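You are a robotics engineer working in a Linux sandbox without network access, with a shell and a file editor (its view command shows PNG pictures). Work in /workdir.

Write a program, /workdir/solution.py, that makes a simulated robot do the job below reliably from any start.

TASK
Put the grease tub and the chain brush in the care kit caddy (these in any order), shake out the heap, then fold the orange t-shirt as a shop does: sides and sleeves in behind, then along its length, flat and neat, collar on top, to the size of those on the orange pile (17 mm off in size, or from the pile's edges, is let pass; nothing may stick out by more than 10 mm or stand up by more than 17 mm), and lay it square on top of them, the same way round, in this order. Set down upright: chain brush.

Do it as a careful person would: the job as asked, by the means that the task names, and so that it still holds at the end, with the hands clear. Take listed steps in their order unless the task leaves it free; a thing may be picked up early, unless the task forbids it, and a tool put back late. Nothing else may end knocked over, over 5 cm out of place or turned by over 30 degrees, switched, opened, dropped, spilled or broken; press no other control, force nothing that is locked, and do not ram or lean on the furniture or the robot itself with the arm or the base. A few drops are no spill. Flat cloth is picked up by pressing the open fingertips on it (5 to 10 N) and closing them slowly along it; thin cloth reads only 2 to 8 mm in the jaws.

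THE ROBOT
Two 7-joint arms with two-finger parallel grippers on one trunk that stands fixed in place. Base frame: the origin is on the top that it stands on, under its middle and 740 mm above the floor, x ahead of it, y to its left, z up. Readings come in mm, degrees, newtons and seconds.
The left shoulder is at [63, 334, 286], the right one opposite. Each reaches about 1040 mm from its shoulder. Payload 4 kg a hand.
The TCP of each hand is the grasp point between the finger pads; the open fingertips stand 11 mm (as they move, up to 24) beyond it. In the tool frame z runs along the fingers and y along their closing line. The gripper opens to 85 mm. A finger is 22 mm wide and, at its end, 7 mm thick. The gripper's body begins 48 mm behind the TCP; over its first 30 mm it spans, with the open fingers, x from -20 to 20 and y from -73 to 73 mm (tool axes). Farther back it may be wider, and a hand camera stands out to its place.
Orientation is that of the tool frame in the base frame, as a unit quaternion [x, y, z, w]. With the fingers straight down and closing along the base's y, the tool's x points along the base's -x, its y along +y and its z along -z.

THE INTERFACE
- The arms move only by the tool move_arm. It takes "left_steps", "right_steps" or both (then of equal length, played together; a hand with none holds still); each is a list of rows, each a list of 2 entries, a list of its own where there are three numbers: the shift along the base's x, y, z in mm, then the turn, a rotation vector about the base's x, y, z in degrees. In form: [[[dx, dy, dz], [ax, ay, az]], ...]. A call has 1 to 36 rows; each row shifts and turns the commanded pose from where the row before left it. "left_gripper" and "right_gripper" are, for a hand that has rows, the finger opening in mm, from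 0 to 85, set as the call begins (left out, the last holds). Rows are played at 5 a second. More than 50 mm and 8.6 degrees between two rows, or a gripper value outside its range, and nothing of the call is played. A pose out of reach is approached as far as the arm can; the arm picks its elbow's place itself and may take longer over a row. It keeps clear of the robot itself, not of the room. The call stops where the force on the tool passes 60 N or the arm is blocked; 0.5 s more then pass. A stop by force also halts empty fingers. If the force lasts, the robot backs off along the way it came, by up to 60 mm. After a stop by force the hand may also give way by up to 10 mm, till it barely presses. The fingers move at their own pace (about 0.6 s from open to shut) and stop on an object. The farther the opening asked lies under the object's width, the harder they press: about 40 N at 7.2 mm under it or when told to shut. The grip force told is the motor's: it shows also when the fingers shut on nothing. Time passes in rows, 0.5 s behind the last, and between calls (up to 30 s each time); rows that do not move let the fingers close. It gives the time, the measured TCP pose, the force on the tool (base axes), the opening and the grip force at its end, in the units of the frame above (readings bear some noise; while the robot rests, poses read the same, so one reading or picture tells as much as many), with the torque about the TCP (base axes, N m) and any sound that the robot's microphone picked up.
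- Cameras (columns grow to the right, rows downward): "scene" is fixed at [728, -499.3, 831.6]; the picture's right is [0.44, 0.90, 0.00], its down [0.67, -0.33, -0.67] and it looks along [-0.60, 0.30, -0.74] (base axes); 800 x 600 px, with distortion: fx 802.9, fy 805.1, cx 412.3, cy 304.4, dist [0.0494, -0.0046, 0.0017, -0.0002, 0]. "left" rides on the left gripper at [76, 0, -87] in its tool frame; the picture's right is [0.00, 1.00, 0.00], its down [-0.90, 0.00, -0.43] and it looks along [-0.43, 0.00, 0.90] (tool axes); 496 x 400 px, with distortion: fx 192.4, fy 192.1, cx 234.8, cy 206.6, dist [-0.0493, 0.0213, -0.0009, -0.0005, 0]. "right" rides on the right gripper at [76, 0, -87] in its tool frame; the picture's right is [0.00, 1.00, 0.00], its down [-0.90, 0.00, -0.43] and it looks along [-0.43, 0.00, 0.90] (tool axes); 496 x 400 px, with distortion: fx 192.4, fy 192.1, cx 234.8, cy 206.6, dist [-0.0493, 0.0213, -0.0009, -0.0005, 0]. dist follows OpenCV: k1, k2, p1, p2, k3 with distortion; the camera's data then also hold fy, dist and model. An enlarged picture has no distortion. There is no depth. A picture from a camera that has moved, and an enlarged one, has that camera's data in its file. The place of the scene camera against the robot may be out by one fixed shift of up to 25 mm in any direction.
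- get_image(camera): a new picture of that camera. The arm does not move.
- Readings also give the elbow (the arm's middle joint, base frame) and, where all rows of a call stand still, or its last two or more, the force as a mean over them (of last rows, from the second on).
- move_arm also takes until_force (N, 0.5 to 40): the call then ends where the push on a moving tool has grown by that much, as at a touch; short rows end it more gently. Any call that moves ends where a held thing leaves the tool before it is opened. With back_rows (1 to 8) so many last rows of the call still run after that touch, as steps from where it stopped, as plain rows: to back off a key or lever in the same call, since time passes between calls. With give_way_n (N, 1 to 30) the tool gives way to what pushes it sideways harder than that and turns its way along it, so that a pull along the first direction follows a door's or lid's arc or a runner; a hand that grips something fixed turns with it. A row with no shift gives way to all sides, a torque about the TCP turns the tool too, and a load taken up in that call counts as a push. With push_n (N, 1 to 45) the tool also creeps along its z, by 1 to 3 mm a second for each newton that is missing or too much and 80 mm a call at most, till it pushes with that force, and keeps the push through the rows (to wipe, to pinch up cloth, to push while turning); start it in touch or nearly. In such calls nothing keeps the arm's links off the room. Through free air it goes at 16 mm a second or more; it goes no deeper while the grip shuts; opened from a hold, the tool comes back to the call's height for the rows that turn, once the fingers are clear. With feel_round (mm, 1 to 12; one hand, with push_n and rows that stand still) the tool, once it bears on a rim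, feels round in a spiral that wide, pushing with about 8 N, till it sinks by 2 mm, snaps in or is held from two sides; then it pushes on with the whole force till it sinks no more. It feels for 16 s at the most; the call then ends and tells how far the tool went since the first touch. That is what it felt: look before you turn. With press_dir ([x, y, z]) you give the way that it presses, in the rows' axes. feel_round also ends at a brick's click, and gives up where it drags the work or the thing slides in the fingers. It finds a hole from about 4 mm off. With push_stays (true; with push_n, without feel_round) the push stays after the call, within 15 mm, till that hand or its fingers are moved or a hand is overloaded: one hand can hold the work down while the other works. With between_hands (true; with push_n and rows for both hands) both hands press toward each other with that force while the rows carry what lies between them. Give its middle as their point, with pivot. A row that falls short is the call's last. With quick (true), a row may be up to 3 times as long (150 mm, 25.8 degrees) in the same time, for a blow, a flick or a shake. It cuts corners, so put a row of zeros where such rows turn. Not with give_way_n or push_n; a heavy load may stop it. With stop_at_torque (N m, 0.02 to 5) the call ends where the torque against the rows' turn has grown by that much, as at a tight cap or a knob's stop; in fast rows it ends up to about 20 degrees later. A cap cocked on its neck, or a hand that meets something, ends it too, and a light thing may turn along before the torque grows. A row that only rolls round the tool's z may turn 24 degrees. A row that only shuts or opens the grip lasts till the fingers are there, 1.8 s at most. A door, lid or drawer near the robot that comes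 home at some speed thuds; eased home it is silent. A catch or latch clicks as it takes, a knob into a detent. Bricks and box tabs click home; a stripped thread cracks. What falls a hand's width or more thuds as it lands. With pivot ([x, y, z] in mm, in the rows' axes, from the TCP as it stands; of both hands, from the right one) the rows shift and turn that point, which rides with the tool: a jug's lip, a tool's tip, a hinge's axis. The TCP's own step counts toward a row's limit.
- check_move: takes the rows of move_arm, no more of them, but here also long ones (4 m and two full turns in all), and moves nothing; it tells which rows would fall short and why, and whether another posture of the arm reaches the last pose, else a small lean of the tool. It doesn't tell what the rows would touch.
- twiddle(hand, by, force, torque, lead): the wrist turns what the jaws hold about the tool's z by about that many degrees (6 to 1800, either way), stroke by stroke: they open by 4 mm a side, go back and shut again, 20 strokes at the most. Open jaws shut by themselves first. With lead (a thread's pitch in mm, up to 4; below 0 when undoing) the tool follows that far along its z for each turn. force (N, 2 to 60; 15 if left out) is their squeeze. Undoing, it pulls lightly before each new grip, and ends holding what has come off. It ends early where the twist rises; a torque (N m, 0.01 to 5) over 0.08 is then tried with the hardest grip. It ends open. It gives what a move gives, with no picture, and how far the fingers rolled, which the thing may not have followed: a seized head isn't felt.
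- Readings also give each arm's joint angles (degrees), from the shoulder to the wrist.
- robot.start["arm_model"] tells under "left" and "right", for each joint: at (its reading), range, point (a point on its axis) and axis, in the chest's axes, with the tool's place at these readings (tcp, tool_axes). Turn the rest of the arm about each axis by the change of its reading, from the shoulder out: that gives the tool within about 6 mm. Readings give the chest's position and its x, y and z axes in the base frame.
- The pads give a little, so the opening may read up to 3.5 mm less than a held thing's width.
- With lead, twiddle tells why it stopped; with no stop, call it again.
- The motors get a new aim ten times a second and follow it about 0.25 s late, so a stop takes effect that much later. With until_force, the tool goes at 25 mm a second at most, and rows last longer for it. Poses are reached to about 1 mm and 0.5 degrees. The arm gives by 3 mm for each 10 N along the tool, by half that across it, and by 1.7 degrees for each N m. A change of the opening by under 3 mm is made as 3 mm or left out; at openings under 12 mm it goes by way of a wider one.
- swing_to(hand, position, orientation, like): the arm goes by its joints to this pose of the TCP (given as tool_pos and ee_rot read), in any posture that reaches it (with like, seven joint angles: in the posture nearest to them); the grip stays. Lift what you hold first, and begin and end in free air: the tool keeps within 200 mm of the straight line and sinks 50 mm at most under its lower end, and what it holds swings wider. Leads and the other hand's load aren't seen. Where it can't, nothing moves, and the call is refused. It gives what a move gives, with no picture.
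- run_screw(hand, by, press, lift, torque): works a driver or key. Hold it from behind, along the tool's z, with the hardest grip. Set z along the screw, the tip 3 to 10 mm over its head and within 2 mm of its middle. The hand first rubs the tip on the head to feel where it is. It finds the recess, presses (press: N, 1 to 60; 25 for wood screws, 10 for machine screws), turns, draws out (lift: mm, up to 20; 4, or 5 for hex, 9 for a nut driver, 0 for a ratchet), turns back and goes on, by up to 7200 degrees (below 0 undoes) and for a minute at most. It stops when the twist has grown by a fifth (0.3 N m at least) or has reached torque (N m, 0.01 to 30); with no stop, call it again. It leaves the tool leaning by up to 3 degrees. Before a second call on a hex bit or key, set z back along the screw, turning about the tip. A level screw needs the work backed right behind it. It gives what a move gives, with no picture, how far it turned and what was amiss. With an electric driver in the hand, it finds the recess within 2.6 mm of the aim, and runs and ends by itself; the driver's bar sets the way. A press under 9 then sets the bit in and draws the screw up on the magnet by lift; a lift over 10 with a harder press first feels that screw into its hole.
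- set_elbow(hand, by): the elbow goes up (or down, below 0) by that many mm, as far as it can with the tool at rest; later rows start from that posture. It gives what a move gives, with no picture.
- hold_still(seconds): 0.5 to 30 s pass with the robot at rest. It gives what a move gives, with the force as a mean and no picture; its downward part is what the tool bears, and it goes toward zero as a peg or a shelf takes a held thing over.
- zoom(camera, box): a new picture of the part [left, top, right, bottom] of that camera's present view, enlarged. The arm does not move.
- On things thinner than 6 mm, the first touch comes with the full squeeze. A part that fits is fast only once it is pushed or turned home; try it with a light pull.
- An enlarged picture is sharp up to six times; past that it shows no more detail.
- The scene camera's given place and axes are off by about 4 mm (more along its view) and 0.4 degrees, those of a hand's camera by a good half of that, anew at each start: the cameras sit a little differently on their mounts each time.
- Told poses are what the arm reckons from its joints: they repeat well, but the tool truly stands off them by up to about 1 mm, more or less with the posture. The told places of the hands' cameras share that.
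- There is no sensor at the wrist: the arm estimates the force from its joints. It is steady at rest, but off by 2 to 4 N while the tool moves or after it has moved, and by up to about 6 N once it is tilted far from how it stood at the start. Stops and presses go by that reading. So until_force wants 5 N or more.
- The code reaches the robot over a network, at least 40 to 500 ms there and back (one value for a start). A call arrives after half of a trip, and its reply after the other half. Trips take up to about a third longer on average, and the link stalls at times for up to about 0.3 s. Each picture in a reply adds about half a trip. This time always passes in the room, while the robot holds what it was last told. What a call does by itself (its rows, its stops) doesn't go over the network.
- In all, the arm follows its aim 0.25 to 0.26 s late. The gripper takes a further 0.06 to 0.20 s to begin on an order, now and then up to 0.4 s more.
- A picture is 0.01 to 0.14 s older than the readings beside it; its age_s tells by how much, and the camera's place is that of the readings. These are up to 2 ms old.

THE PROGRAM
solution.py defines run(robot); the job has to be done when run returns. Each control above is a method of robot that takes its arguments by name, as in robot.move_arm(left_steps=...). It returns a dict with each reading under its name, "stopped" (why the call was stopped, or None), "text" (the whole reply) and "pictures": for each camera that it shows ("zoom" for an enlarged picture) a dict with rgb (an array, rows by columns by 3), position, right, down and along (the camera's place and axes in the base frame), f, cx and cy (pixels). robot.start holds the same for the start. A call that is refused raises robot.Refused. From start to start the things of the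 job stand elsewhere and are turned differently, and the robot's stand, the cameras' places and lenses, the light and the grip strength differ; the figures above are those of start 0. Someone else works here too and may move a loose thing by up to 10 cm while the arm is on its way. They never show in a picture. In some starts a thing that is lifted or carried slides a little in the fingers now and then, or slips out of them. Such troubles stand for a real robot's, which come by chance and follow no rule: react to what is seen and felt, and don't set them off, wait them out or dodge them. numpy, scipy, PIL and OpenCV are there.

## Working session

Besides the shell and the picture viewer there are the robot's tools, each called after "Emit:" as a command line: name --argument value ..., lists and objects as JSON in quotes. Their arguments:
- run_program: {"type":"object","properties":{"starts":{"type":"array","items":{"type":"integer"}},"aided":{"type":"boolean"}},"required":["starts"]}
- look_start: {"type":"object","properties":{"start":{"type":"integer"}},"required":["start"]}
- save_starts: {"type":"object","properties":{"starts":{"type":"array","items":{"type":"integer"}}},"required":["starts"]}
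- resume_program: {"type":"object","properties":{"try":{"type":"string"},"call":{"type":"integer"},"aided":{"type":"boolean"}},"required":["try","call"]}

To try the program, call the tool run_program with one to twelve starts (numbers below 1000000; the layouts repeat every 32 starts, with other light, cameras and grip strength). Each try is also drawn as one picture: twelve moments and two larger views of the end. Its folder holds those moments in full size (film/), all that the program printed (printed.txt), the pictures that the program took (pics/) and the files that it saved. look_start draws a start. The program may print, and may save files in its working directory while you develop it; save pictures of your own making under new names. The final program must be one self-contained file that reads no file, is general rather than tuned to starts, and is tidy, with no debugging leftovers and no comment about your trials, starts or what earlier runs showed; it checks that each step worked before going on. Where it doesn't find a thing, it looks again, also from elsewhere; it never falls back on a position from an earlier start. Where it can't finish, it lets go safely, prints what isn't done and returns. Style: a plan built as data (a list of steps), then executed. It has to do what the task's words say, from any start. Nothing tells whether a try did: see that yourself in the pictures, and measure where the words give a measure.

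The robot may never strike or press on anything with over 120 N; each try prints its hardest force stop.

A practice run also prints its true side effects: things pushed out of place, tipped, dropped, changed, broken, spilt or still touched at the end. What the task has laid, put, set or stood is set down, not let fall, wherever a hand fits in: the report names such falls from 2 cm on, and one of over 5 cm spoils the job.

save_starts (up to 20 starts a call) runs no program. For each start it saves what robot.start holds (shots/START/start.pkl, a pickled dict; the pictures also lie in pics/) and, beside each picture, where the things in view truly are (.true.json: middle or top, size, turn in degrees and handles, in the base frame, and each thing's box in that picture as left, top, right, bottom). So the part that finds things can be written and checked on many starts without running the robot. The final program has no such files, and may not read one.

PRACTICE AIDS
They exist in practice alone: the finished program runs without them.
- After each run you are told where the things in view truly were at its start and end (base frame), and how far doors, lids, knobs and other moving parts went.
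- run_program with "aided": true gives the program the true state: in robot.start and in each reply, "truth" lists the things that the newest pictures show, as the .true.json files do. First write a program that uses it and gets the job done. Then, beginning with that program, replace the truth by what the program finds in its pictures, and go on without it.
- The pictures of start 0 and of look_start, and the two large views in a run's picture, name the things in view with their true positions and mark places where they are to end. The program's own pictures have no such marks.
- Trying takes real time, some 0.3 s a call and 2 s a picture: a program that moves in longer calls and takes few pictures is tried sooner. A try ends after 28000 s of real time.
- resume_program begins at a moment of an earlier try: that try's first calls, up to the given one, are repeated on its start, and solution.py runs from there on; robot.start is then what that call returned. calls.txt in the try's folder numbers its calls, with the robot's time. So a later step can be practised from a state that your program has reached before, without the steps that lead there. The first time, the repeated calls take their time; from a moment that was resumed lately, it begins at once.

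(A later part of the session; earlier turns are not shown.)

```bash
cd /workdir && cat src/a_geometry.py src/b_arms.py src/d_handling.py
```

```text
import contextlib

import cv2
import numpy as np
from scipy import ndimage
from scipy.optimize import least_squares
from scipy.spatial.transform import Rotation

# ---------------------------------------------------------------------------------------------
# Geometry. Work is done in the bench frame: u along the wall, v toward the wall, z up (mm).
# A hand's pose is [u, v, z, yaw, lean u, lean v]: the place of its shut fingertips, the direction
# of its camera's side, and the tilt (degrees) toward which its fingers point.
# ---------------------------------------------------------------------------------------------
BENCH = Rotation.from_euler("z", -45, degrees=True).as_matrix()
WALL, ELBOW_WIDTH = 450.0, 78.0
HANDS = ("left", "right")
FOOT = {"left": (BENCH.T @ [60, 330, 0])[:2], "right": (BENCH.T @ [60, -330, 0])[:2]}
SHOULDER_Z, UPPER_ARM, FOREARM, WRIST_TO_TIP, TCP_TO_TIP = 286.0, 421.0, 314.0, 334.0, 24.0
POST = np.array([[0, 0, 0, 0, 0, 35, 48], [-78, -78, 118, 44, 44, 102, 30], [-6, -6, 120, -150, -150, 940, 20]], float)
BEHIND_POST = np.array([[-6 + k / 2, -6 - k, 120, -150 + k / 2, -150 - k, 940, 20] for k in (50, 100, 150, 200, 250)])


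class Trouble(Exception):
    """A step did not go as planned."""


class Slip(Trouble):
    """A hand has lost what it held."""


def other(hand):
    return "right" if hand == "left" else "left"


def norm(a):
    return np.linalg.norm(a, axis=-1)


def unit(a):
    a = np.asarray(a, float)
    return a / np.maximum(norm(a), 1e-9)[..., None]


def heading(d):
    return np.degrees(np.arctan2(d[1], d[0]))


def toward(angle):
    return np.array([np.cos(np.radians(angle)), np.sin(np.radians(angle))])


def left_of(d):
    return np.array([-d[1], d[0]])


def wrap(angle):
    return (angle + 180) % 360 - 180


def moved(q, by=(0, 0), up=0.0):
    shifted = np.array(q, float)
    shifted[:3] += [by[0], by[1], up]
    return shifted


def tool_axes(q):
    """The tool's axes (as columns) in the bench frame, for one pose or many."""
    q = np.asarray(q, float)
    zero = np.zeros_like(q[..., 0])
    tilt = Rotation.from_rotvec(np.stack([q[..., 5], -q[..., 4], zero], -1), degrees=True)
    turn = Rotation.from_rotvec(np.stack([zero, zero, q[..., 3]], -1), degrees=True)
    return (tilt * turn).as_matrix() * [1, -1, -1]


def grazing(q, opening):
    """The pose at the height at which the lower fingertip just meets the bench."""
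    x, y, z = np.abs(tool_axes(q[:6])[2])
    return moved(q, up=11 * x + (opening / 2 + 7) * y - 13 * (opening / 85) ** 2 * z - q[2])


def pose_from_reading(position, quaternion):
    axes = BENCH.T @ Rotation.from_quat(quaternion).as_matrix()
    lean = unit(axes[:2, 2]) * np.degrees(np.arccos(np.clip(-axes[2, 2], -1, 1)))
    upright = Rotation.from_rotvec([-lean[1], lean[0], 0], degrees=True).as_matrix() @ axes
    return np.array([*(BENCH.T @ position + TCP_TO_TIP * axes[:, 2]), heading(upright[:, 0]), *lean])


def in_range(hand, xy, yaw):
    """The same direction, counted so that the wrist's end stop is not crossed."""
    outward = heading(np.asarray(xy[:2]) - FOOT[hand])
    return outward + wrap(yaw - outward)


def upright_rod(xy, height, radius):
    """An obstacle, given like all others by two ends and a radius."""
    return [xy[0], xy[1], 0, xy[0], xy[1], max(height - 0.6 * radius, 1), radius]


class Chain:
    """An arm's joints: tells how the elbow will swing while the tool follows a path."""

    def __init__(self, hand, model):
        chest = np.array([0, 0, SHOULDER_Z])
        self.hand = hand
        self.zero = np.array(model["at"])
        self.points = (np.array(model["point"]) + chest) @ BENCH
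        self.axes = unit(model["axis"]) @ BENCH
        self.tool = BENCH.T @ np.array(model["tool_axes"]).T
        self.tip = (np.array(model["tcp"]) + chest) @ BENCH + TCP_TO_TIP * self.tool[:, 2]

    def place(self, joints):
        turns = Rotation.from_rotvec(self.axes * (joints - self.zero)[:, None], degrees=True).as_matrix()
        turned, shift, points, axes = np.eye(3), np.zeros(3), [], []
        for point, axis, turn in zip(self.points, self.axes, turns):
            points.append(turned @ point + shift)
            axes.append(turned @ axis)
            shift = shift + turned @ (point - turn @ point)
            turned = turned @ turn
        return turned @ self.tip + shift, turned @ self.tool, np.array(points), np.array(axes)

    def swivel(self, joints):
        """The elbow's angle from upright, about the line from the shoulder to the wrist."""
        points = self.place(joints)[2]
        line, elbow = unit(points[5] - points[1]), points[3] - points[1]
        upward = unit([0, 0, 1] - line * line[2])
        return heading([elbow @ upward, elbow @ np.cross(upward, line)])

    def jacobian(self, joints):
        tip, _, points, axes = self.place(joints)
        return np.vstack([np.cross(axes, tip - points).T / 1000, axes.T])

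    def nearer(self, joints, q, free=1.0):
        """Joint angles that bring the tool nearer to a pose, with the least change."""
        tip, tool = self.place(joints)[:2]
        jacobian = self.jacobian(joints) * free
        error = [*(q[:3] - tip) / 1000, *Rotation.from_matrix(tool_axes(q) @ tool.T).as_rotvec()]
        change = np.degrees(jacobian.T @ np.linalg.solve(jacobian @ jacobian.T + 1e-5 * np.eye(6), error))
        return joints + change / max(np.abs(change).max() / 25, 1)

    def follow(self, joints, start, poses):
        """The joint angles at each pose of a path."""
        result = []
        for before, after in zip([start, *poses], poses):
            for q in np.linspace(before, after, 4)[1:]:
                joints = self.nearer(joints, q)
            result.append(joints)
        return np.array(result)

    def posture(self, q, swivel=0.0):
        """The joint angles for a pose, with the elbow so many degrees to the side of the arm's line."""
        wrist = q[:3] - WRIST_TO_TIP * tool_axes(q)[:, 2] - [*FOOT[self.hand], SHOULDER_Z]
        span, outward, sense = norm(wrist), heading(wrist), -1 if self.hand == "left" else 1
        bend = np.degrees(np.arccos(np.clip((span ** 2 - UPPER_ARM ** 2 - FOREARM ** 2) / (2 * UPPER_ARM * FOREARM), -1, 1)))
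        lift = np.degrees(np.arccos(wrist[2] / span)) - heading([UPPER_ARM, 0] + FOREARM * toward(bend))
        turn = sense * (outward - 45)
        reached = np.clip(turn, -165, 165)
        joints = np.array([reached, lift, reached - turn, bend, 0, 180 - lift - bend, sense * (q[3] - outward)])
        for _ in range(8):
            joints = self.nearer(joints, q, np.arange(7) != 2)
        for _ in range(40):
            lack = swivel - self.swivel(joints)
            if abs(lack) < 0.6:
                break
            idle = np.linalg.svd(self.jacobian(joints))[2][-1]
            rate = self.swivel(joints + idle) - self.swivel(joints)
            joints = self.nearer(joints + np.clip(lack / rate, -8, 8) * idle, q)
        return self.nearer(joints, q)


def hand_balls(opening):
    """Balls [x, y, z, radius] that cover a hand, in tool axes from its fingertips."""
    half = opening / 2
    balls = [[x, side * y, z, radius] for side in (1, -1) for x, y, z, radius in
             ((6, half + 3, -6, 6), (-6, half + 3, -6, 6), (0, half + 3, -24, 12), (0, half + 10, -46, 17))]
    balls += [[0, side * (0.3 * half + 40), -86, 21] for side in (1, -1)]
    balls += [[0, 0, -99, 40], [0, 0, -144, 45], [0, 0, -199, 45], [0, 0, -264, 45], [0, 0, -334, 58],
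              [76, 0, -121, 20], [65, 28, -194, 24], [65, -28, -194, 24], [-52, 0, -134, 24]]
    return np.array(balls, float)


def arm_balls(hand, q, opening, swivel):
    """Balls [poses, balls, 4] that cover hand and arm, and the room that the joints have left."""
    q = np.atleast_2d(q)
    axes, own = tool_axes(q), hand_balls(opening)
    centres = q[:, None, :3] + np.einsum("nij,bj->nbi", axes, own[:, :3])
    shoulder = np.array([*FOOT[hand], SHOULDER_Z])
    wrist = q[:, :3] - WRIST_TO_TIP * axes[:, :, 2]
    span, line = norm(wrist - shoulder), unit(wrist - shoulder)
    along = np.clip((UPPER_ARM ** 2 - FOREARM ** 2 + span ** 2) / (2 * span), 0, UPPER_ARM)
    upward = unit([0, 0, 1] - line * line[:, 2:])
    swivel = np.radians(np.reshape(swivel, (-1, 1)))
    outward = np.cos(swivel) * upward + np.sin(swivel) * np.cross(upward, line)
    elbow = shoulder + line * along[:, None] + outward * np.sqrt(UPPER_ARM ** 2 - along ** 2)[:, None]
    share = np.array([0.25, 0.5, 0.75, 1.0])[None, :, None]
    forearm = wrist[:, None] + share * (elbow - wrist)[:, None]
    upper = shoulder + (share - 0.25) * (elbow - shoulder)[:, None]
    centres = np.concatenate([centres, forearm, upper], 1)
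    radii = np.broadcast_to(np.concatenate([own[:, 3], [45, 45, 48, 64, 66, 50, 50, 52]])[:, None], (*centres.shape[:2], 1))
    forward = np.einsum("ni,nij->jn", unit(wrist - elbow), axes)
    bend = np.degrees(np.arccos(np.clip(forward[2], -1, 1)))
    offset = wrist[:, :2] - FOOT[hand]
    twist = q[:, 3] - heading(offset.T)
    twist = np.abs(twist + wrap(heading(forward) - twist))
    slack = np.min([span - 238, 732 - span, norm(offset) - 130, 3 * (117 - bend), 3 * (175 - twist)], 0)
    return np.concatenate([centres, radii], 2), slack


def gap_to_rods(balls, rods):
    gap = np.full(len(balls), np.inf)
    for rod in rods:
        offset, along = balls[..., :3] - rod[:3], rod[3:6] - rod[:3]
        nearest = np.clip(offset @ along / (along @ along), 0, 1)[..., None] * along
        gap = np.minimum(gap, (norm(offset - nearest) - balls[..., 3]).min(1) - rod[6])
    return gap


def gap_between(balls, others):
    a, b = balls[..., :3], others[..., :3]
    squares = np.sum(a * a, -1)[..., None] + np.sum(b * b, -1)[..., None, :] - 2 * a @ np.swapaxes(b, -1, -2)
    return (np.sqrt(np.maximum(squares, 0)) - balls[..., 3:] - others[..., None, :, 3]).min((-1, -2))


def clearances(hand, q, opening, swivel, things, other_arm):
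    """How far each pose keeps the arm from its limits and from all that it could touch."""
    balls, slack = arm_balls(hand, q, opening, swivel)
    gripper = balls[:, :len(hand_balls(opening))]
    column = np.array([upright_rod(FOOT[hand], 290, 50)])
    return {"joints": slack,
            "wall": WALL - np.maximum((balls[..., 1] + balls[..., 3]).max(1), balls[:, -5, 1] + ELBOW_WIDTH),
            "bench": (gripper[:, 8:, 2] - gripper[:, 8:, 3]).min(1),
            "post": gap_to_rods(balls, [*POST, *BEHIND_POST]),
            "itself": np.minimum(gap_to_rods(gripper, column), gap_between(gripper, balls[:, -4:])),
            "things": gap_to_rods(gripper, things),
            "other arm": gap_between(balls, other_arm) - 8}


def block_rods(centre, angle, size, height):
    """Rods that fill a flat block whose length points along the angle."""
    along, radius = toward(angle), height / 2
    ends = [centre + side * (size[1] / 2 - 0.6 * radius) * along for side in (1, -1)]
    offsets = np.linspace(-1, 1, 5) * (size[0] / 2 - 0.6 * radius)
    return [[*(ends[0] + k * left_of(along)), radius, *(ends[1] + k * left_of(along)), radius, radius + 3] for k in offsets]


# ---------------------------------------------------------------------------------------------
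# Motion. A stop is [u, v, z, yaw]; the lean that keeps the arm clear is worked out here.
# ---------------------------------------------------------------------------------------------
LEANS = np.array([[0.0, 0.0]] + [tilt * toward(a) for tilt in (4, 8, 13, 18, 24, 30, 37, 45, 54)
                                 for a in np.arange(0, 360, 15 if tilt > 10 else 30)])
MARGINS = {"joints": 24, "wall": 11, "bench": 14, "post": 15, "itself": 24, "things": 12, "other arm": 20}
RIGHT_SWIVELS = (-16.0, -32.0, -48.0, -64.0)
STEP, TURN, SWIVEL_PLAY, LEFT_PLAY = 46.0, 8.4, 8.0, 13.0


def with_leans(stop):
    return np.column_stack([np.tile(stop[:4], (len(LEANS), 1)), LEANS])


class Arms:
    """Moves both hands and keeps the newest readings."""

    def __init__(self, robot):
        self.robot = robot
        self.reading = dict(robot.start)
        self.chain = {hand: Chain(hand, robot.start["arm_model"][hand]) for hand in HANDS}
        self.things = np.zeros((0, 7))
        self.aim = {}
        for hand in HANDS:
            q = self.measured(hand)
            expected = heading(q[:2] - FOOT[hand]) + self.joints(hand)[6] * (-1 if hand == "left" else 1)
            q[3] = expected + wrap(q[3] - expected)
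            self.aim[hand] = q

    def measured(self, hand):
        q = pose_from_reading(self.reading[hand + "_tool_pos"], self.reading[hand + "_ee_rot"])
        if hand in self.aim:
            q[3] = self.aim[hand][3] + wrap(q[3] - self.aim[hand][3])
        return q

    def joints(self, hand):
        return np.array(self.reading[hand + "_joint angles"], float)

    def swivel(self, hand):
        return self.chain[hand].swivel(self.joints(hand))

    def gap(self, hand):
        return self.reading[hand + "_finger_gap"]

    def force(self, hand):
        return BENCH.T @ self.reading[hand + "_force"]

    def plan(self, stops, opening=None, cant=None, spacing=2 * STEP, steered=False):
        """Poses through the stops, with the least lean that keeps both arms clear. cant is the lean along the
        closing line that the last pose should have. In a steered plan, each pose ends with its elbow's swivel."""
        count = max(len(places) for places in stops.values())
        paths = {hand: [self.aim[hand][:4]] for hand in HANDS}
        for i in range(count):
            goals = {hand: stops[hand][min(i, len(stops[hand]) - 1)] if hand in stops else paths[hand][0] for hand in HANDS}
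            moves = [np.array(goals[hand], float) - paths[hand][-1] for hand in HANDS]
            parts = int(np.ceil(max(max(norm(d[:3]) / spacing, abs(d[3]) / (3.8 * TURN), 1) for d in moves)))
            for hand in HANDS:
                paths[hand] += list(np.linspace(paths[hand][-1], goals[hand], parts + 1)[1:])
        count = len(paths["left"]) - 1
        poses = {hand: np.column_stack([paths[hand][1:], np.tile(self.aim[hand][4:] * (hand not in stops), (count, 1))])
                 for hand in HANDS}
        swivel = {hand: np.full(count, self.swivel(hand)) for hand in HANDS}
        width = {hand: max(self.gap(hand), (opening or 0) * (hand in stops)) for hand in HANDS}
        for _ in range(2):
            for hand in sorted(stops, reverse=steered):
                neighbour = arm_balls(other(hand), poses[other(hand)], width[other(hand)], swivel[other(hand)])[0]
                free = steered and hand == "right"
                choices = np.tile(RIGHT_SWIVELS, (count, 1)) if free else swivel[hand][:, None]
                poses[hand], swivel[hand] = self.lean_along(hand, poses[hand], width[hand], choices, neighbour, cant)
                if not free:
                    swivel[hand] = np.clip(self.drift(hand, poses[hand]), *(np.array([-1, 1]) * (LEFT_PLAY if steered else 180)))
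        return {hand: np.column_stack([poses[hand], swivel[hand]]) if steered else poses[hand] for hand in stops}
< truncated lines 317-325 >
...ings, neighbour)
        lack = np.array([np.maximum(1 - room[name] / margin, 0) for name, margin in MARGINS.items()])
        return 0.5 * norm(poses[:, 4:]) + np.sum(15 * lack + 70 * lack ** 2, 0)

    def other_arm(self, hand):
        hand = other(hand)
        return arm_balls(hand, self.aim[hand], self.gap(hand), self.swivel(hand))[0][0]

    def lean_along(self, hand, poses, opening, swivels, neighbour, cant):
        """The cheapest sequence of leans along a path, and of the swivels that are open to each pose."""
        def effort(lean, swivel):
            return 0.4 * lean + 0.02 * lean ** 2 + 0.15 * np.abs(swivel)

        option, leans = np.divmod(np.arange(swivels.shape[1] * len(LEANS)), len(LEANS))
        leans, angles = LEANS[leans], swivels[0, option]
        change = effort(norm(leans[:, None] - leans), angles[:, None] - angles).astype(np.float32)
        total, choices = effort(norm(leans - self.aim[hand][4:]), angles - self.swivel(hand)), []
        plays = (-SWIVEL_PLAY, SWIVEL_PLAY) if swivels.shape[1] > 1 else (0,)
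        for i, q in enumerate(poses):
            states = np.column_stack([np.tile(q[:4], (len(leans), 1)), leans])
            cost = np.mean([self.strain(hand, states, opening, swivels[i, option] + play, neighbour[i]) for play in plays], 0)
            if cant is not None and i == len(poses) - 1:
                cost += 3 * np.abs(leans @ left_of(toward(q[3])) - cant) + 0.5 * norm(leans)
            if i:
                ways = total.astype(np.float32) + change
                choices.append(np.argmin(ways, 1))
                total = np.min(ways, 1)
            total = total + cost
        picked = [np.argmin(total)]
        for choice in reversed(choices):
            picked.append(choice[picked[-1]])
        picked = picked[::-1]
        return np.column_stack([poses[:, :4], leans[picked]]), swivels[np.arange(len(poses)), option[picked]]

    def sound_part(self, paths):
        """How many poses of the paths can be followed before an elbow has strayed too far."""
        count = len(next(iter(paths.values())))
        for hand, poses in paths.items():
            swivel = self.drift(hand, poses)
            room = [clearances(hand, poses, 0, angle, self.things, self.other_arm(hand)) for angle in (swivel, 0)]
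            strays = np.abs(swivel) > 35
            for name in ("wall", "post"):
                strays |= room[0][name] < np.minimum(room[1][name] - 7, 14)
            count = min([count, *np.nonzero(strays)[0]])
        return count

    def travel(self, stops, step=STEP, grip=None):
        """Takes one hand or both through their stops, and sets the elbows right where they stray."""
        stops = {hand: np.atleast_2d(np.array(places, float)) for hand, places in stops.items()}
        paths = self.plan(stops, grip, spacing=2 * step)
        count = self.sound_part(paths)
        while count < len(next(iter(paths.values()))):
            if count:
                self.go({hand: path[:count] for hand, path in paths.items()}, step=step, grip=grip)
            for hand in paths:
                self.untwist(hand, 3)
            paths = self.plan({hand: path[count:, :4] for hand, path in paths.items()}, grip, spacing=2.1 * step)
            count = max(self.sound_part(paths), 1)
        self.go(paths, step=step, grip=grip)

    def steer(self, stops, step=STEP, spacing=45, cant=None, graze=False):
        """Takes the hands through their stops, with the right elbow set so that its arm bends round what is in the way.
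        With graze, the stops give the height of the lower fingertip."""
        paths = self.plan(stops, cant=cant, spacing=spacing, steered=True)
        if graze:
            paths = {hand: np.array([moved(grazing(q, self.gap(hand)), up=q[2]) for q in path]) for hand, path in paths.items()}
        while len(next(iter(paths.values()))):
            count = 36
            for hand, path in paths.items():
                wanted, play = (path[:, 6], SWIVEL_PLAY + 3) if hand == "right" else (np.zeros(len(path)), LEFT_PLAY)
                if np.any(np.abs(self.drift(hand, path[:2, :6]) - wanted[:2]) > play):
                    self.set_elbow(hand, wanted[:2].mean())
                strays = np.abs(self.drift(hand, path[:, :6]) - wanted) > play
                count = max(min([count, *np.nonzero(strays)[0]]), 1)
            self.go({hand: path[:count, :6] for hand, path in paths.items()}, step=step)
            paths = {hand: path[count:] for hand, path in paths.items()}

    def set_elbow(self, hand, swivel):
        """Raises or lowers an elbow to a swivel, with the tool at rest."""
        chain = self.chain[hand]
        now, then = (chain.place(joints)[2][3, 2] for joints in (self.joints(hand), chain.posture(self.aim[hand], swivel)))
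        joints = self.joints(hand) #DEV
        reply = self.robot.set_elbow(hand=hand, by=float(then - now + 5 * np.sign(then - now)))
        self.reading.update(reply)
        DEV["calls"] = DEV.get("calls", 0) + 1; log("#%d elbow" % DEV["calls"], hand, "by %.0f" % (then - now), "sw %.0f -> %.0f want %.0f" % (chain.swivel(joints), chain.swivel(self.joints(hand)), swivel), self.joints(hand).round(), self.reading["time_s"], np.round(self.measured(hand) - self.aim[hand], 1), reply["stopped"] or "", [l for l in reply["text"].split("\n") if not l.startswith(("left_", "right_", "time_s", "chest", "left joints", "right joints"))]) #DEV
        if reply["stopped"]:
            raise Trouble(reply["stopped"])

    def cut(self, paths, step):
        """Cuts the hands' paths into poses that lie one row apart."""
        poses = {hand: [self.aim[hand].copy()] for hand in paths}
        for hand in paths:
            if self.aim[hand][2] > 30 and not 0.5 < self.gap(hand) < 15:
                poses[hand][0][:3] += np.clip(self.measured(hand)[:3] - self.aim[hand][:3], -1.5, 1.5)
        for i in range(max(len(path) for path in paths.values())):
            goals = {hand: path[min(i, len(path) - 1)] for hand, path in paths.items()}
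            length = step[i] if np.ndim(step) else step
            moves = [goals[hand] - poses[hand][-1] for hand in paths]
            count = max(max(norm(d[:3]) / length, 1.02 * norm(d[3:]) / TURN, 1) for d in moves)
            for hand in paths:
                poses[hand] += list(np.linspace(poses[hand][-1], goals[hand], int(np.ceil(count - 0.01)) + 1)[1:])
        return {hand: np.array(chain) for hand, chain in poses.items()}

    def go(self, paths, step=STEP, grip=None, **options):
        """Takes the hands through their poses together. Tells whether a touch ended the move."""
        chains = self.cut({hand: np.atleast_2d(path) for hand, path in paths.items()}, step)
        count = len(next(iter(chains.values()))) - 1
        for first in range(0, count, 36):
            call = dict(options)
            for hand, chain in chains.items():
                part = chain[first:first + 37]
                axes = tool_axes(part)
                shifts = np.diff(part[:, :3] - TCP_TO_TIP * axes[:, :, 2], axis=0) @ BENCH.T
                turns = Rotation.from_matrix(BENCH @ axes[1:] @ np.swapaxes(BENCH @ axes[:-1], 1, 2))
                call[hand + "_steps"] = np.stack([shifts, turns.as_rotvec(degrees=True)], 1).tolist()
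                if grip is not None:
                    call[hand + "_gripper"] = float(grip)
                self.aim[hand] = part[-1].copy()
            before = {h: self.joints(h) for h in HANDS} #DEV
            reply = self.robot.move_arm(**call)
            self.reading.update(reply)
            trace_move(self, chains, first, reply, before, options) #DEV
            short = "out of reach" in reply["text"] and any(
                norm(self.measured(hand)[:3] - self.aim[hand][:3]) > 8 for hand in chains)
            if reply["stopped"] or short or "push_n" in options:
                for hand in chains:
                    self.aim[hand] = self.measured(hand)
                    self.aim[hand][2] -= 0.3 * max(self.force(hand)[2], 0)
            if reply["stopped"] and "as much as was asked" in reply["stopped"]:
                return True
            if reply["stopped"] and "left the tool" in reply["stopped"] and all(self.gap(hand) > 20 for hand in chains):
                rest = {hand: chain[np.argmin(norm(chain[:, :3] - self.aim[hand][:3])) + 1:] for hand, chain in chains.items()}
                return self.go({hand: [*part, chains[hand][-1]] for hand, part in rest.items()}, **options)
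            if reply["stopped"] and "left the tool" in reply["stopped"]:
                raise Slip("the load has slipped from the fingers")
            if reply["stopped"] or short:
                raise Trouble(reply["stopped"] or "a pose was out of reach")
        return False

    def grip(self, hands, opening, rows=2, **options):
        self.go({hand: [self.aim[hand]] * rows for hand in hands}, grip=opening, **options)

    def swing(self, hand, q, swivel=0.0):
        """Moves an arm by its joints to a pose in free air, and sets its elbow."""
        axes = BENCH @ tool_axes(q)
        joints = self.joints(hand) #DEV
        reply = self.robot.swing_to(hand=hand, position=(BENCH @ q[:3] - TCP_TO_TIP * axes[:, 2]).tolist(),
                                    orientation=Rotation.from_matrix(axes).as_quat().tolist(),
                                    like=np.clip(self.chain[hand].posture(q, swivel), -175, 175).tolist())
        self.reading.update(reply)
        self.aim[hand] = np.array(q, float)
        DEV["calls"] = DEV.get("calls", 0) + 1; log("#%d swing" % DEV["calls"], hand, joints.round(), self.joints(hand).round(), self.reading["time_s"], np.round(self.measured(hand) - q, 1), reply["stopped"] or "", "gap", self.gap(hand)) #DEV
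        self.aim[hand] = self.measured(hand)
        if reply["stopped"]:
            raise Trouble(reply["stopped"])

    def untwist(self, hand, limit=15, swivel=0.0):
        """Brings an elbow that has strayed back to its swivel, if the arm can do so where it is."""
        if abs(self.swivel(hand) - swivel) > limit or abs(self.joints(hand)[2]) > 2 * limit:
            with contextlib.suppress(self.robot.Refused):
                self.swing(hand, self.aim[hand], swivel)

    def spare_wall(self, poses):
        """Swings the left elbow away from the wall if a path would bring it near."""
        chain = self.chain["left"]
        elbows = [chain.place(joints)[2][3] for joints in chain.follow(self.joints("left"), self.aim["left"], poses)]
        excess = np.max(elbows, 0)[1] + ELBOW_WIDTH + 12 - WALL
        if excess > 0:
            self.untwist("left", 0, self.swivel("left") - 4 - excess / 4)

    def look(self, camera, box=None):
        if box is None:
            reply = self.robot.get_image(camera=camera)
        else:
            reply = self.robot.zoom(camera=camera, box=[int(round(side)) for side in box])
        trace_picture(self, camera, box, reply) #DEV
        return View(reply["pictures"][camera if box is None else "zoom"])


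# ---------------------------------------------------------------------------------------------
# Looking at cloth and taking hold of it
# ---------------------------------------------------------------------------------------------
CAMERA_OUT, CAMERA_UP = 76.0, 111.0


def nearest_yaw(hand, xy, direction, near, turns=(0, 180)):
    """The yaw along a line that lies nearest to another one and within the wrist's range."""
    outward = heading(np.asarray(xy[:2]) - FOOT[hand])
    return min((in_range(hand, xy, direction + turn) for turn in turns),
               key=lambda yaw: abs(yaw - near) + 1000 * (abs(yaw - outward) > 155))


def viewpoint(centre, height, yaw):
    """The stop at which a hand's camera stands over a place."""
    return [*(np.asarray(centre, float) + (0.08 * height - CAMERA_OUT) * toward(yaw)), height - CAMERA_UP, yaw]


def close_view(arms, camera, low, high, z):
    """An enlarged picture of a part of the bench."""
    corners = [[u, v, z] for u in (low[0], high[0]) for v in (low[1], high[1])]
    return arms.look(camera, arms.look(camera).box_round(corners))


def close_look(arms, camera, low, high, z=2.0):
    return close_view(arms, camera, low, high, z).plan(low, high, z)


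def reach_down(arms, spots, opening):
    """Sets open fingertips on the cloth. A spot is [u, v, yaw]."""
    paths = arms.plan({hand: [[u, v, 55, yaw], [u, v, 0, yaw]] for hand, (u, v, yaw) in spots.items()},
                      opening, cant=0)
    for hand, path in paths.items():
        last = moved(path[-1], up=11 * abs(np.sin(np.radians(path[-1][4:] @ toward(path[-1][3])))) - 0.5)
        paths[hand] = [*path[:-2], moved(last, up=50), moved(last, up=12), last]
    if "left" in paths:
        arms.spare_wall(paths["left"])
    arms.go(paths, grip=opening, step=[STEP] * (len(paths[hand]) - 1) + [7])


def take_edges(arms, spots, inward, opening=32, least=0.6):
    """Pinches the cloth's edge and lifts it a little; a hand that has missed it tries again, farther in."""
    missing = list(spots)
    for depth in (0, 6, 13):
        reach_down(arms, {hand: (*(spots[hand][:2] + depth * inward[hand]), spots[hand][2]) for hand in missing}, opening)
        arms.grip(missing, 0)
        with contextlib.suppress(Slip):
            arms.go({hand: [moved(arms.aim[hand], up=10)] for hand in missing}, step=5)
        missing = [hand for hand in spots if not holds_cloth(arms, hand) or arms.gap(hand) < least and not depth]
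        if not missing:
            return
        log("pinch missed", missing) #DEV
        arms.grip(missing, opening)
    raise Trouble("the cloth's edge could not be pinched")


def holds_cloth(arms, hand):
    return 0.6 < arms.gap(hand) < 20


def check_hold(arms, hands):
    if not all(holds_cloth(arms, hand) for hand in hands):
        raise Slip("the cloth has slipped from the fingers")


def stroke_out(arms, direction, length, level):
    """Lets go, and strokes down the edge that stood between the fingers."""
    arms.grip(HANDS, 24)
    ends = {hand: moved(grazing(arms.aim[hand], 24), length * direction, level[hand]) for hand in HANDS}
    arms.go({hand: [moved(end, -0.8 * length * direction), end] for hand, end in ends.items()}, step=12)


def shake(arms, across, times=2):
    """Both hands flick the hanging cloth to and fro."""
    swings = [(-50, 0), (50, -50)] * times + [(0, 0), (0, 0)]
    arms.go({hand: [moved(arms.aim[hand], out * across, up) for out, up in swings] for hand in HANDS}, step=149, quick=True)


def pair(centre, angle, width, z, yaws):
    """Stops for both hands, side by side: angle is the direction from the left one to the right one."""
    return {hand: [*(np.asarray(centre) + side * width / 2 * toward(angle)), z, yaw]
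            for hand, side, yaw in zip(HANDS, (-1, 1), yaws)}


def in_turn(*pairs):
    return {hand: [stops[hand] for stops in pairs] for hand in HANDS}
```

```bash
cd /workdir && cat src/c_vision.py src/e_shirt.py src/g_spread.py
```

```text
# ---------------------------------------------------------------------------------------------
# Pictures
# ---------------------------------------------------------------------------------------------
class View:
    """A picture with its camera, in the bench frame."""

    def __init__(self, picture):
        self.rgb = np.ascontiguousarray(picture["rgb"])
        self.eye = BENCH.T @ picture["position"]
        self.axes = np.array([picture["right"], picture["down"], picture["along"]]) @ BENCH
        self.matrix = np.array([[picture["f"], 0, picture["cx"]],
                                [0, picture.get("fy", picture["f"]), picture["cy"]], [0, 0, 1.0]])
        self.dist = np.zeros(5) if picture.get("dist") is None else np.array(picture["dist"], float)

    def project(self, points):
        local = (np.asarray(points, float) - self.eye) @ self.axes.T
        depth = np.maximum(local[..., 2], 1e-3)
        x, y = np.clip(local[..., 0] / depth, -3, 3), np.clip(local[..., 1] / depth, -3, 3)
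        k1, k2, p1, p2, k3 = self.dist
        r2 = x * x + y * y
        gain = 1 + np.minimum(r2, 3) * (k1 + np.minimum(r2, 3) * (k2 + np.minimum(r2, 3) * k3))
        x, y = (x * gain + 2 * p1 * x * y + p2 * (r2 + 2 * x * x),
                y * gain + p1 * (r2 + 2 * y * y) + 2 * p2 * x * y)
        return np.stack([x, y], -1) * np.diag(self.matrix)[:2] + self.matrix[:2, 2]

    def rays(self, pixels):
        flat = cv2.undistortPoints(np.asarray(pixels, float).reshape(-1, 1, 2), self.matrix, self.dist)[:, 0]
        return np.column_stack([flat, np.ones(len(flat))]) @ self.axes

    def on_level(self, pixels, z):
        rays = self.rays(pixels)
        return (self.eye + rays * ((z - self.eye[2]) / np.minimum(rays[:, 2:], -1e-3)))[:, :2]

    def box_round(self, points, border=6):
        pixels = self.project(points)
        size = self.rgb.shape[1::-1]
        return [*np.clip(pixels.min(0) - border, 0, size), *np.clip(pixels.max(0) + border, 0, size)]

    def plan(self, low, high, z, scale=1.0):
        return Plan(self, low, high, z, scale)


class Plan:
    """A picture laid onto the level z, seen from above: columns along u, rows along v."""

    def __init__(self, view, low, high, z, scale):
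        self.low, self.scale, self.eye, self.z = np.array(low, float), scale, view.eye, z
        u, v = np.meshgrid(np.arange(low[0], high[0], scale), np.arange(low[1], high[1], scale))
        pixels = view.project(np.stack([u, v, np.full_like(u, z)], -1)).astype(np.float32)
        self.grid = np.stack([u, v], -1)
        self.rgb = cv2.remap(view.rgb, pixels[..., 0], pixels[..., 1], cv2.INTER_LINEAR)
        self.seen = np.all((pixels > 1) & (pixels < np.array(view.rgb.shape[1::-1]) - 2), -1)

    def place(self, pixels):
        return self.low + np.asarray(pixels, float) * self.scale

    def sample(self, image, points, order=1):
        index = (np.asarray(points) - self.low) / self.scale
        return ndimage.map_coordinates(image, [index[..., 1], index[..., 0]], order=order, mode="nearest")


def disc(radius):
    size = 2 * int(round(radius)) + 1
    return cv2.getStructuringElement(cv2.MORPH_ELLIPSE, (size, size))


def opened(mask, radius):
    return cv2.morphologyEx(mask.astype(np.uint8), cv2.MORPH_OPEN, disc(radius)) > 0


def closed(mask, radius):
    return cv2.morphologyEx(mask.astype(np.uint8), cv2.MORPH_CLOSE, disc(radius)) > 0


def closed_grey(image, radius):
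    return cv2.morphologyEx(image, cv2.MORPH_CLOSE, disc(radius))


def grown(mask, radius):
    return cv2.dilate(mask.astype(np.uint8), disc(radius)) > 0


def blobs(mask, least):
    """The connected parts of a mask with at least so many pixels, the largest first."""
    count, labels, stats, _ = cv2.connectedComponentsWithStats(mask.astype(np.uint8))
    order = 1 + np.argsort(-stats[1:, cv2.CC_STAT_AREA])
    return [labels == k for k in order if stats[k, cv2.CC_STAT_AREA] >= least]


def warm_hue(rgb):
    """Hue from red (0) to yellow (1), saturation and redness of each pixel."""
    r, g, b = cv2.split(cv2.GaussianBlur(rgb, (0, 0), 0.8).astype(np.float32))
    return (g - b) / np.maximum(r - b, 1), (r - b) / np.maximum(r, 1), r


def orange(rgb):
    hue, saturation, red = warm_hue(rgb)
    return (hue < 0.46) & (hue > 0.05) & (saturation > 0.5) & (red > 38)


def cloth_mask(plan):
    """The largest orange patch of a plan, its print included."""
    parts = blobs(opened(orange(plan.rgb) & plan.seen, 1), 400 / plan.scale ** 2)
    if not parts:
        raise Trouble("the shirt is not in view")
    return ndimage.binary_fill_holes(closed(parts[0], 3 / plan.scale))


def cloth_tip(plan, mask, direction, sharp=0.0):
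    """The corner that reaches farthest in a direction, and the way it points.
    sharp favours pointed corners over round folds."""
    mask = opened(mask, 1.5 / plan.scale)
    points = plan.grid[mask]
    score = points @ unit(direction)
    if sharp:
        score += sharp * plan.scale * ndimage.distance_transform_edt(~opened(mask, 22 / plan.scale))[mask]
    tip = points[score > score.max() - 2].mean(0)
    for _ in range(2):
        near = points[norm(points - tip) < 28]
        outward = unit(tip - near.mean(0))
        reach = near @ outward
        tip = near[reach > reach.max() - 1].mean(0)
    return tip, outward


def lowest_hanging(view, xy, top):
    """The height of the lower end of the cloth that hangs from the place xy."""
    rows, columns = np.nonzero(opened(orange(view.rgb), 1))
    if len(rows) < 50:
        raise Trouble("no shirt hangs from the hand")
    rays = view.rays(np.column_stack([columns, rows]))
    reach = (rays[:, :2] @ (xy - view.eye[:2])) / np.sum(rays[:, :2] ** 2, 1)
    points = view.eye + rays * reach[:, None]
    near = (reach > 0) & (norm(points[:, :2] - xy) < 110) & (points[:, 2] < top)
    if near.sum() < 50:
        raise Trouble("no shirt hangs from the hand")
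    return np.sort(points[near, 2])[5]


def relief(views, points, levels, window=7):
    """The height at each of a grid of places: the level at which the views agree best."""
    def grain(view, z):
        pixels = view.project(np.dstack([points, np.full(points.shape[:2], z)])).astype(np.float32)
        grey = np.log(cv2.remap(view.rgb, pixels[..., 0], pixels[..., 1], cv2.INTER_LINEAR).sum(2) + 30.0)
        detail = ndimage.gaussian_filter(grey, 0.8) - ndimage.gaussian_filter(grey, 3.5)
        return detail / np.sqrt(ndimage.gaussian_filter(detail ** 2, window / 2) + 1e-6)

    scores = []
    for z in levels:
        first, *others = [grain(view, z) for view in views]
        scores.append(ndimage.gaussian_filter(first * sum(others), window))
    scores = ndimage.gaussian_filter1d(scores, 1, axis=0)
    return ndimage.median_filter(np.asarray(levels)[np.argmax(scores, 0)], 7)


# ---------------------------------------------------------------------------------------------
# The shirt's own frame: x across it, y from the hem to the collar, the origin at the collar's top
# ---------------------------------------------------------------------------------------------
HALF_BODY, BODY_LENGTH, NECK_HALF = 157.0, 440.0, 55.0


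class Frame:
    """A place and a direction on the bench."""

    def __init__(self, origin, angle):
        self.origin, self.angle = np.array(origin, float), angle
        self.along = toward(angle)
        self.across = left_of(self.along)

    def place(self, x, y):
        return self.origin + np.multiply.outer(x, self.across) + np.multiply.outer(y, self.along)

    def own(self, points):
        return (np.asarray(points) - self.origin) @ np.column_stack([self.across, self.along])


def depth_map(plan, mask):
    """How far each place lies inside a patch (mm), below zero outside it."""
    inside, outside = ndimage.distance_transform_edt(mask), ndimage.distance_transform_edt(~mask)
    return ndimage.gaussian_filter(np.where(mask, inside - 0.5, 0.5 - outside), 1) * plan.scale


def fit_outline(plan, mask, outline, guess):
    """The frame in which the points of an outline lie best on the patch's edge, and how far off each is."""
    depth = depth_map(plan, mask)

    def misfit(p):
        return plan.sample(depth, Frame(p[:2], p[2]).place(*outline.T))

    p = [*guess.origin, guess.angle]
    for scale in (15, 4):
        p = least_squares(misfit, p, loss="cauchy", f_scale=scale, x_scale=[1, 1, 0.3], diff_step=1e-3).x
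    return Frame(p[:2], p[2]), misfit(p)


def fit_spread(plan, mask, guess):
    """The frame of the spread shirt, near a guess. Tucks may draw its outline in, but nothing lies beyond it."""
    depth, expected = depth_map(plan, mask), np.array([*guess.origin, guess.angle])

    def misfit(p):
        beyond = plan.sample(depth, Frame(p[:2], p[2]).place(*SPREAD.T))
        scale = np.where(beyond > 0, 20, 4)
        return [*(np.sign(beyond) * scale * np.sqrt(np.log1p((beyond / scale) ** 2))), *((p - expected) * [0.3, 0.3, 1.8])]

    fits = [least_squares(misfit, expected + [*(k * guess.across), k / 8], x_scale=[1, 1, 0.3], diff_step=1e-3) for k in (-25, 0, 25)]
    p = min(fits, key=lambda fit: fit.cost).x
    shirt = Frame(p[:2], p[2])
    return shirt, plan.sample(depth, shirt.place(*SPREAD.T))


def both_sides(*lines):
    half = np.vstack([np.linspace(a, b, int(norm(np.subtract(b, a)) / 10) + 2) for a, b in lines])
    return np.vstack([half, half * [-1, 1]])


SPREAD = both_sides([(HALF_BODY, -395), (HALF_BODY, -215)], [(NECK_HALF + 15, -13), (130, -38)], [(0, -6), (30, -4)])
FOLDED = both_sides([(89, -190), (89, -35)], [(0, -217), (65, -216)], [(66, -13), (82, -22)], [(0, -13), (25, -11)])


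# ---------------------------------------------------------------------------------------------
# From the heap to the flat shirt
# ---------------------------------------------------------------------------------------------
CLOTH_AREA = ((-90.0, -130.0), (520.0, WALL))
LAY_ANGLE, HEM_SPAN = -17.0, 292.0


def make_room(job):
    """Takes the left hand out of the right one's way."""
    job.arms.travel({"left": [[200, 300, 356, -90], [-50, 180, 306, -60]]}, grip=40)
    job.arms.untwist("left")


def free_length(job):
    """How far along the wall the bench is clear of the care kit."""
    return min([centre[0] for centre, height in job.bottles if height > 50] + [job.caddy.origin[0] - CADDY_SIZE[0] / 2 - 20])


def find_heap(job):
    """A close look at the heap, from above."""
    arms = job.arms
    arms.things = kit_rods(job)
    arms.travel({"right": [330, 100, 376, 90]}, grip=40)
    arms.untwist("right")
    plan = arms.look("right").plan(*CLOTH_AREA, 20, 2)
    centre = plan.grid[cloth_mask(plan)].mean(0)
    arms.travel({"right": viewpoint(centre + [-20, 30], 360, 100)})
    plan = close_look(arms, "right", centre - 180, centre + 180)
    return plan, cloth_mask(plan)


def open_heap(job):
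    """Lifts the heap by a sleeve and by a fold, and draws it out so that the other sleeve lies free."""
    arms = job.arms
    plan, mask = find_heap(job)
    centre = plan.grid[mask].mean(0)
    tip, tip_out = cloth_tip(plan, mask, toward(113), 3)
    fold, fold_out = cloth_tip(plan, mask, toward(heading(tip - centre) + 80))
    dev_draw("heap", plan, mask, [tip, fold]) #DEV
    tip, fold = tip - 11 * tip_out, fold - 15 * fold_out
    left_yaw = nearest_yaw("left", fold, heading(fold_out), 0)
    right_yaw = nearest_yaw("right", tip, heading(tip_out), 90)
    arms.travel({"right": [centre[0] + 130, 250, 250, 100], "left": [*fold, 150, left_yaw]})
    take_edges(arms, {"left": (*fold, left_yaw)}, {"left": -fold_out}, 40)
    aside = fold + 10 * fold_out
    arms.travel({"left": [*aside, 12, left_yaw], "right": [*tip, 100, right_yaw]})
    take_edges(arms, {"right": (*tip, right_yaw)}, {"right": -tip_out}, 34, 2.0)
    arms.travel({"left": [[*aside, 76, left_yaw], [max(centre[0] - 150, 20), 250, 236, 0], [60, 260, 476, 0], [60, 120, 476, 0]],
                 "right": [[*(tip + [10, -10]), 86, right_yaw], [centre[0] + 110, 290, 236, 45], [390, 260, 476, 0], [390, 120, 476, 0]]})
    arms.travel({"left": [[60, 150, 416, 0], [60, 380, 176, 0], [70, 385, 21, 0]],
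                 "right": [[390, 150, 416, 0], [390, 380, 176, 0], [380, 380, 116, 0]]}, step=40)
    check_hold(arms, HANDS)
    arms.grip(["left"], 40)


def shake_by_sleeves(job):
    """Takes the other sleeve as well, shakes the shirt and lays it down with its hem to the wall."""
    arms = job.arms
    arms.travel({"left": [moved(arms.aim["left"][:4], (-5, -10), 105), viewpoint((140, 150), 330, -60)]})
    plan = close_look(arms, "left", (0, 20), (330, 330))
    mask = cloth_mask(plan)
    tip, out = cloth_tip(plan, mask, (-0.2, -1), 1)
    dev_draw("apex", plan, mask, [tip, tip - 15 * out]) #DEV
    spot = tip - 14 * out
    yaw = nearest_yaw("left", spot, heading(out), 60)
    arms.travel({"left": [*spot, 150, yaw]})
    take_edges(arms, {"left": (*spot, yaw)}, {"left": -out}, 40, 2.0)
    arms.travel({"left": [[*spot, 146, yaw], [-30, 290, 406, 0]], "right": [[400, 350, 226, 0], [440, 290, 406, 0]]})
    shake(arms, toward(90))
    way = [(355, 376), (350, 345), (290, 300), (180, 186)]
    arms.travel({"left": [[-30, v, z, 0] for v, z in way] + [[-10, 195, 15, 0]],
                 "right": [[440, v, z, 0] for v, z in way] + [[min(free_length(job), 410), 205, 15, 0]]}, step=40)
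    check_hold(arms, HANDS)
    arms.grip(HANDS, 40)


def shake_by_hem(job):
    """Takes the hem's corners and shakes the shirt out."""
    arms = job.arms
    arms.travel({"left": [moved(arms.aim["left"][:4], up=120), viewpoint((200, 320), 380, -90)],
                 "right": [moved(arms.aim["right"][:4], up=140), [440, 150, 200, 100]]})
    plan = close_look(arms, "left", (-30, 200), (450, WALL))
    mask = cloth_mask(plan)
    corners = {hand: cloth_tip(plan, mask, (0.6 * side, 1), 1)[0] for hand, side in zip(HANDS, (-1, 1))}
    dev_draw("hem", plan, mask, list(corners.values())) #DEV
    log("hem span", norm(corners["right"] - corners["left"])) #DEV
    along = unit(corners["right"] - corners["left"])
    spots = {hand: (*(corners[hand] + side * 12 * along - left_of(along)), heading(along) + turn)
             for hand, side, turn in (("left", 1, 0), ("right", -1, 180))}
    arms.travel({hand: [u, v, 130, yaw] for hand, (u, v, yaw) in spots.items()})
    arms.untwist("right")
    take_edges(arms, spots, {hand: -left_of(along) for hand in HANDS})
    middle, yaws = min(190, free_length(job) - 215), (0, 180)
    arms.travel(in_turn(pair((middle, 340), 0, HEM_SPAN - 7, 150, yaws), pair((middle, 300), 0, HEM_SPAN, 480, yaws)))
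    shake(arms, toward(90))
    check_hold(arms, HANDS)


def lay_face_down(job):
    """Lays the hanging shirt along the bench, collar first."""
    arms = job.arms
    line = Frame((np.interp(free_length(job), [353, 403, 503], [-42, -15, 60]), 243), LAY_ANGLE)

    def hands(centre, z, turn=LAY_ANGLE - 90):
        return pair(centre, turn, HEM_SPAN, z, (turn, turn + 180))

    arms.travel(in_turn(hands((200, 230), 480, -20), hands((200, 230), 480, -40), hands((200, 220), 480, -60),
                        hands((215, 210), 480, -80), hands((250, 190), 480, -95), hands(line.place(0, 350), 470)))
    arms.travel(in_turn(hands(line.place(0, 410), 450), hands(line.place(0, 410), 425)), step=15)
    arms.travel(in_turn(*[hands(line.place(x, y), z) for x, y, z in ((0, 300, 360), (15, 140, 225), (10, 30, 80), (0, -12, 6))]), step=45)
    check_hold(arms, HANDS)
    stroke_out(arms, -line.along, 18, {hand: 7 for hand in HANDS})
    arms.go({hand: moved(arms.aim[hand], up=30) for hand in HANDS}, step=10)
    job.shirt = Frame(line.place(13, 405), LAY_ANGLE + 1.5)
    locate_shirt(job)


def locate_shirt(job):
    plan, mask = survey(job)
    job.shirt, misfit = fit_spread(plan, mask, job.shirt)
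    log("frame", job.shirt.origin.round(), round(job.shirt.angle, 1), "misfit", np.percentile(np.abs(misfit), [50, 80, 95]).round(1)) #DEV


def survey(job, y=-220, height=520, z=6.0):
    """Takes both hands away from the shirt and looks at it from above."""
    arms = job.arms
    arms.travel({"left": [moved(arms.aim["left"][:4], up=100), viewpoint(job.shirt.place(0, y) - [0, 25], height, -90)],
                 "right": [moved(arms.aim["right"][:4], up=130), [450, -40, 260, 20]]})
    for hand in HANDS:
        arms.untwist(hand, 25)
    plan = close_look(arms, "left", np.add(CLOTH_AREA[0], [-60, 0]), CLOTH_AREA[1], z)
    job.sight = plan, cloth_mask(plan)
    return job.sight
```

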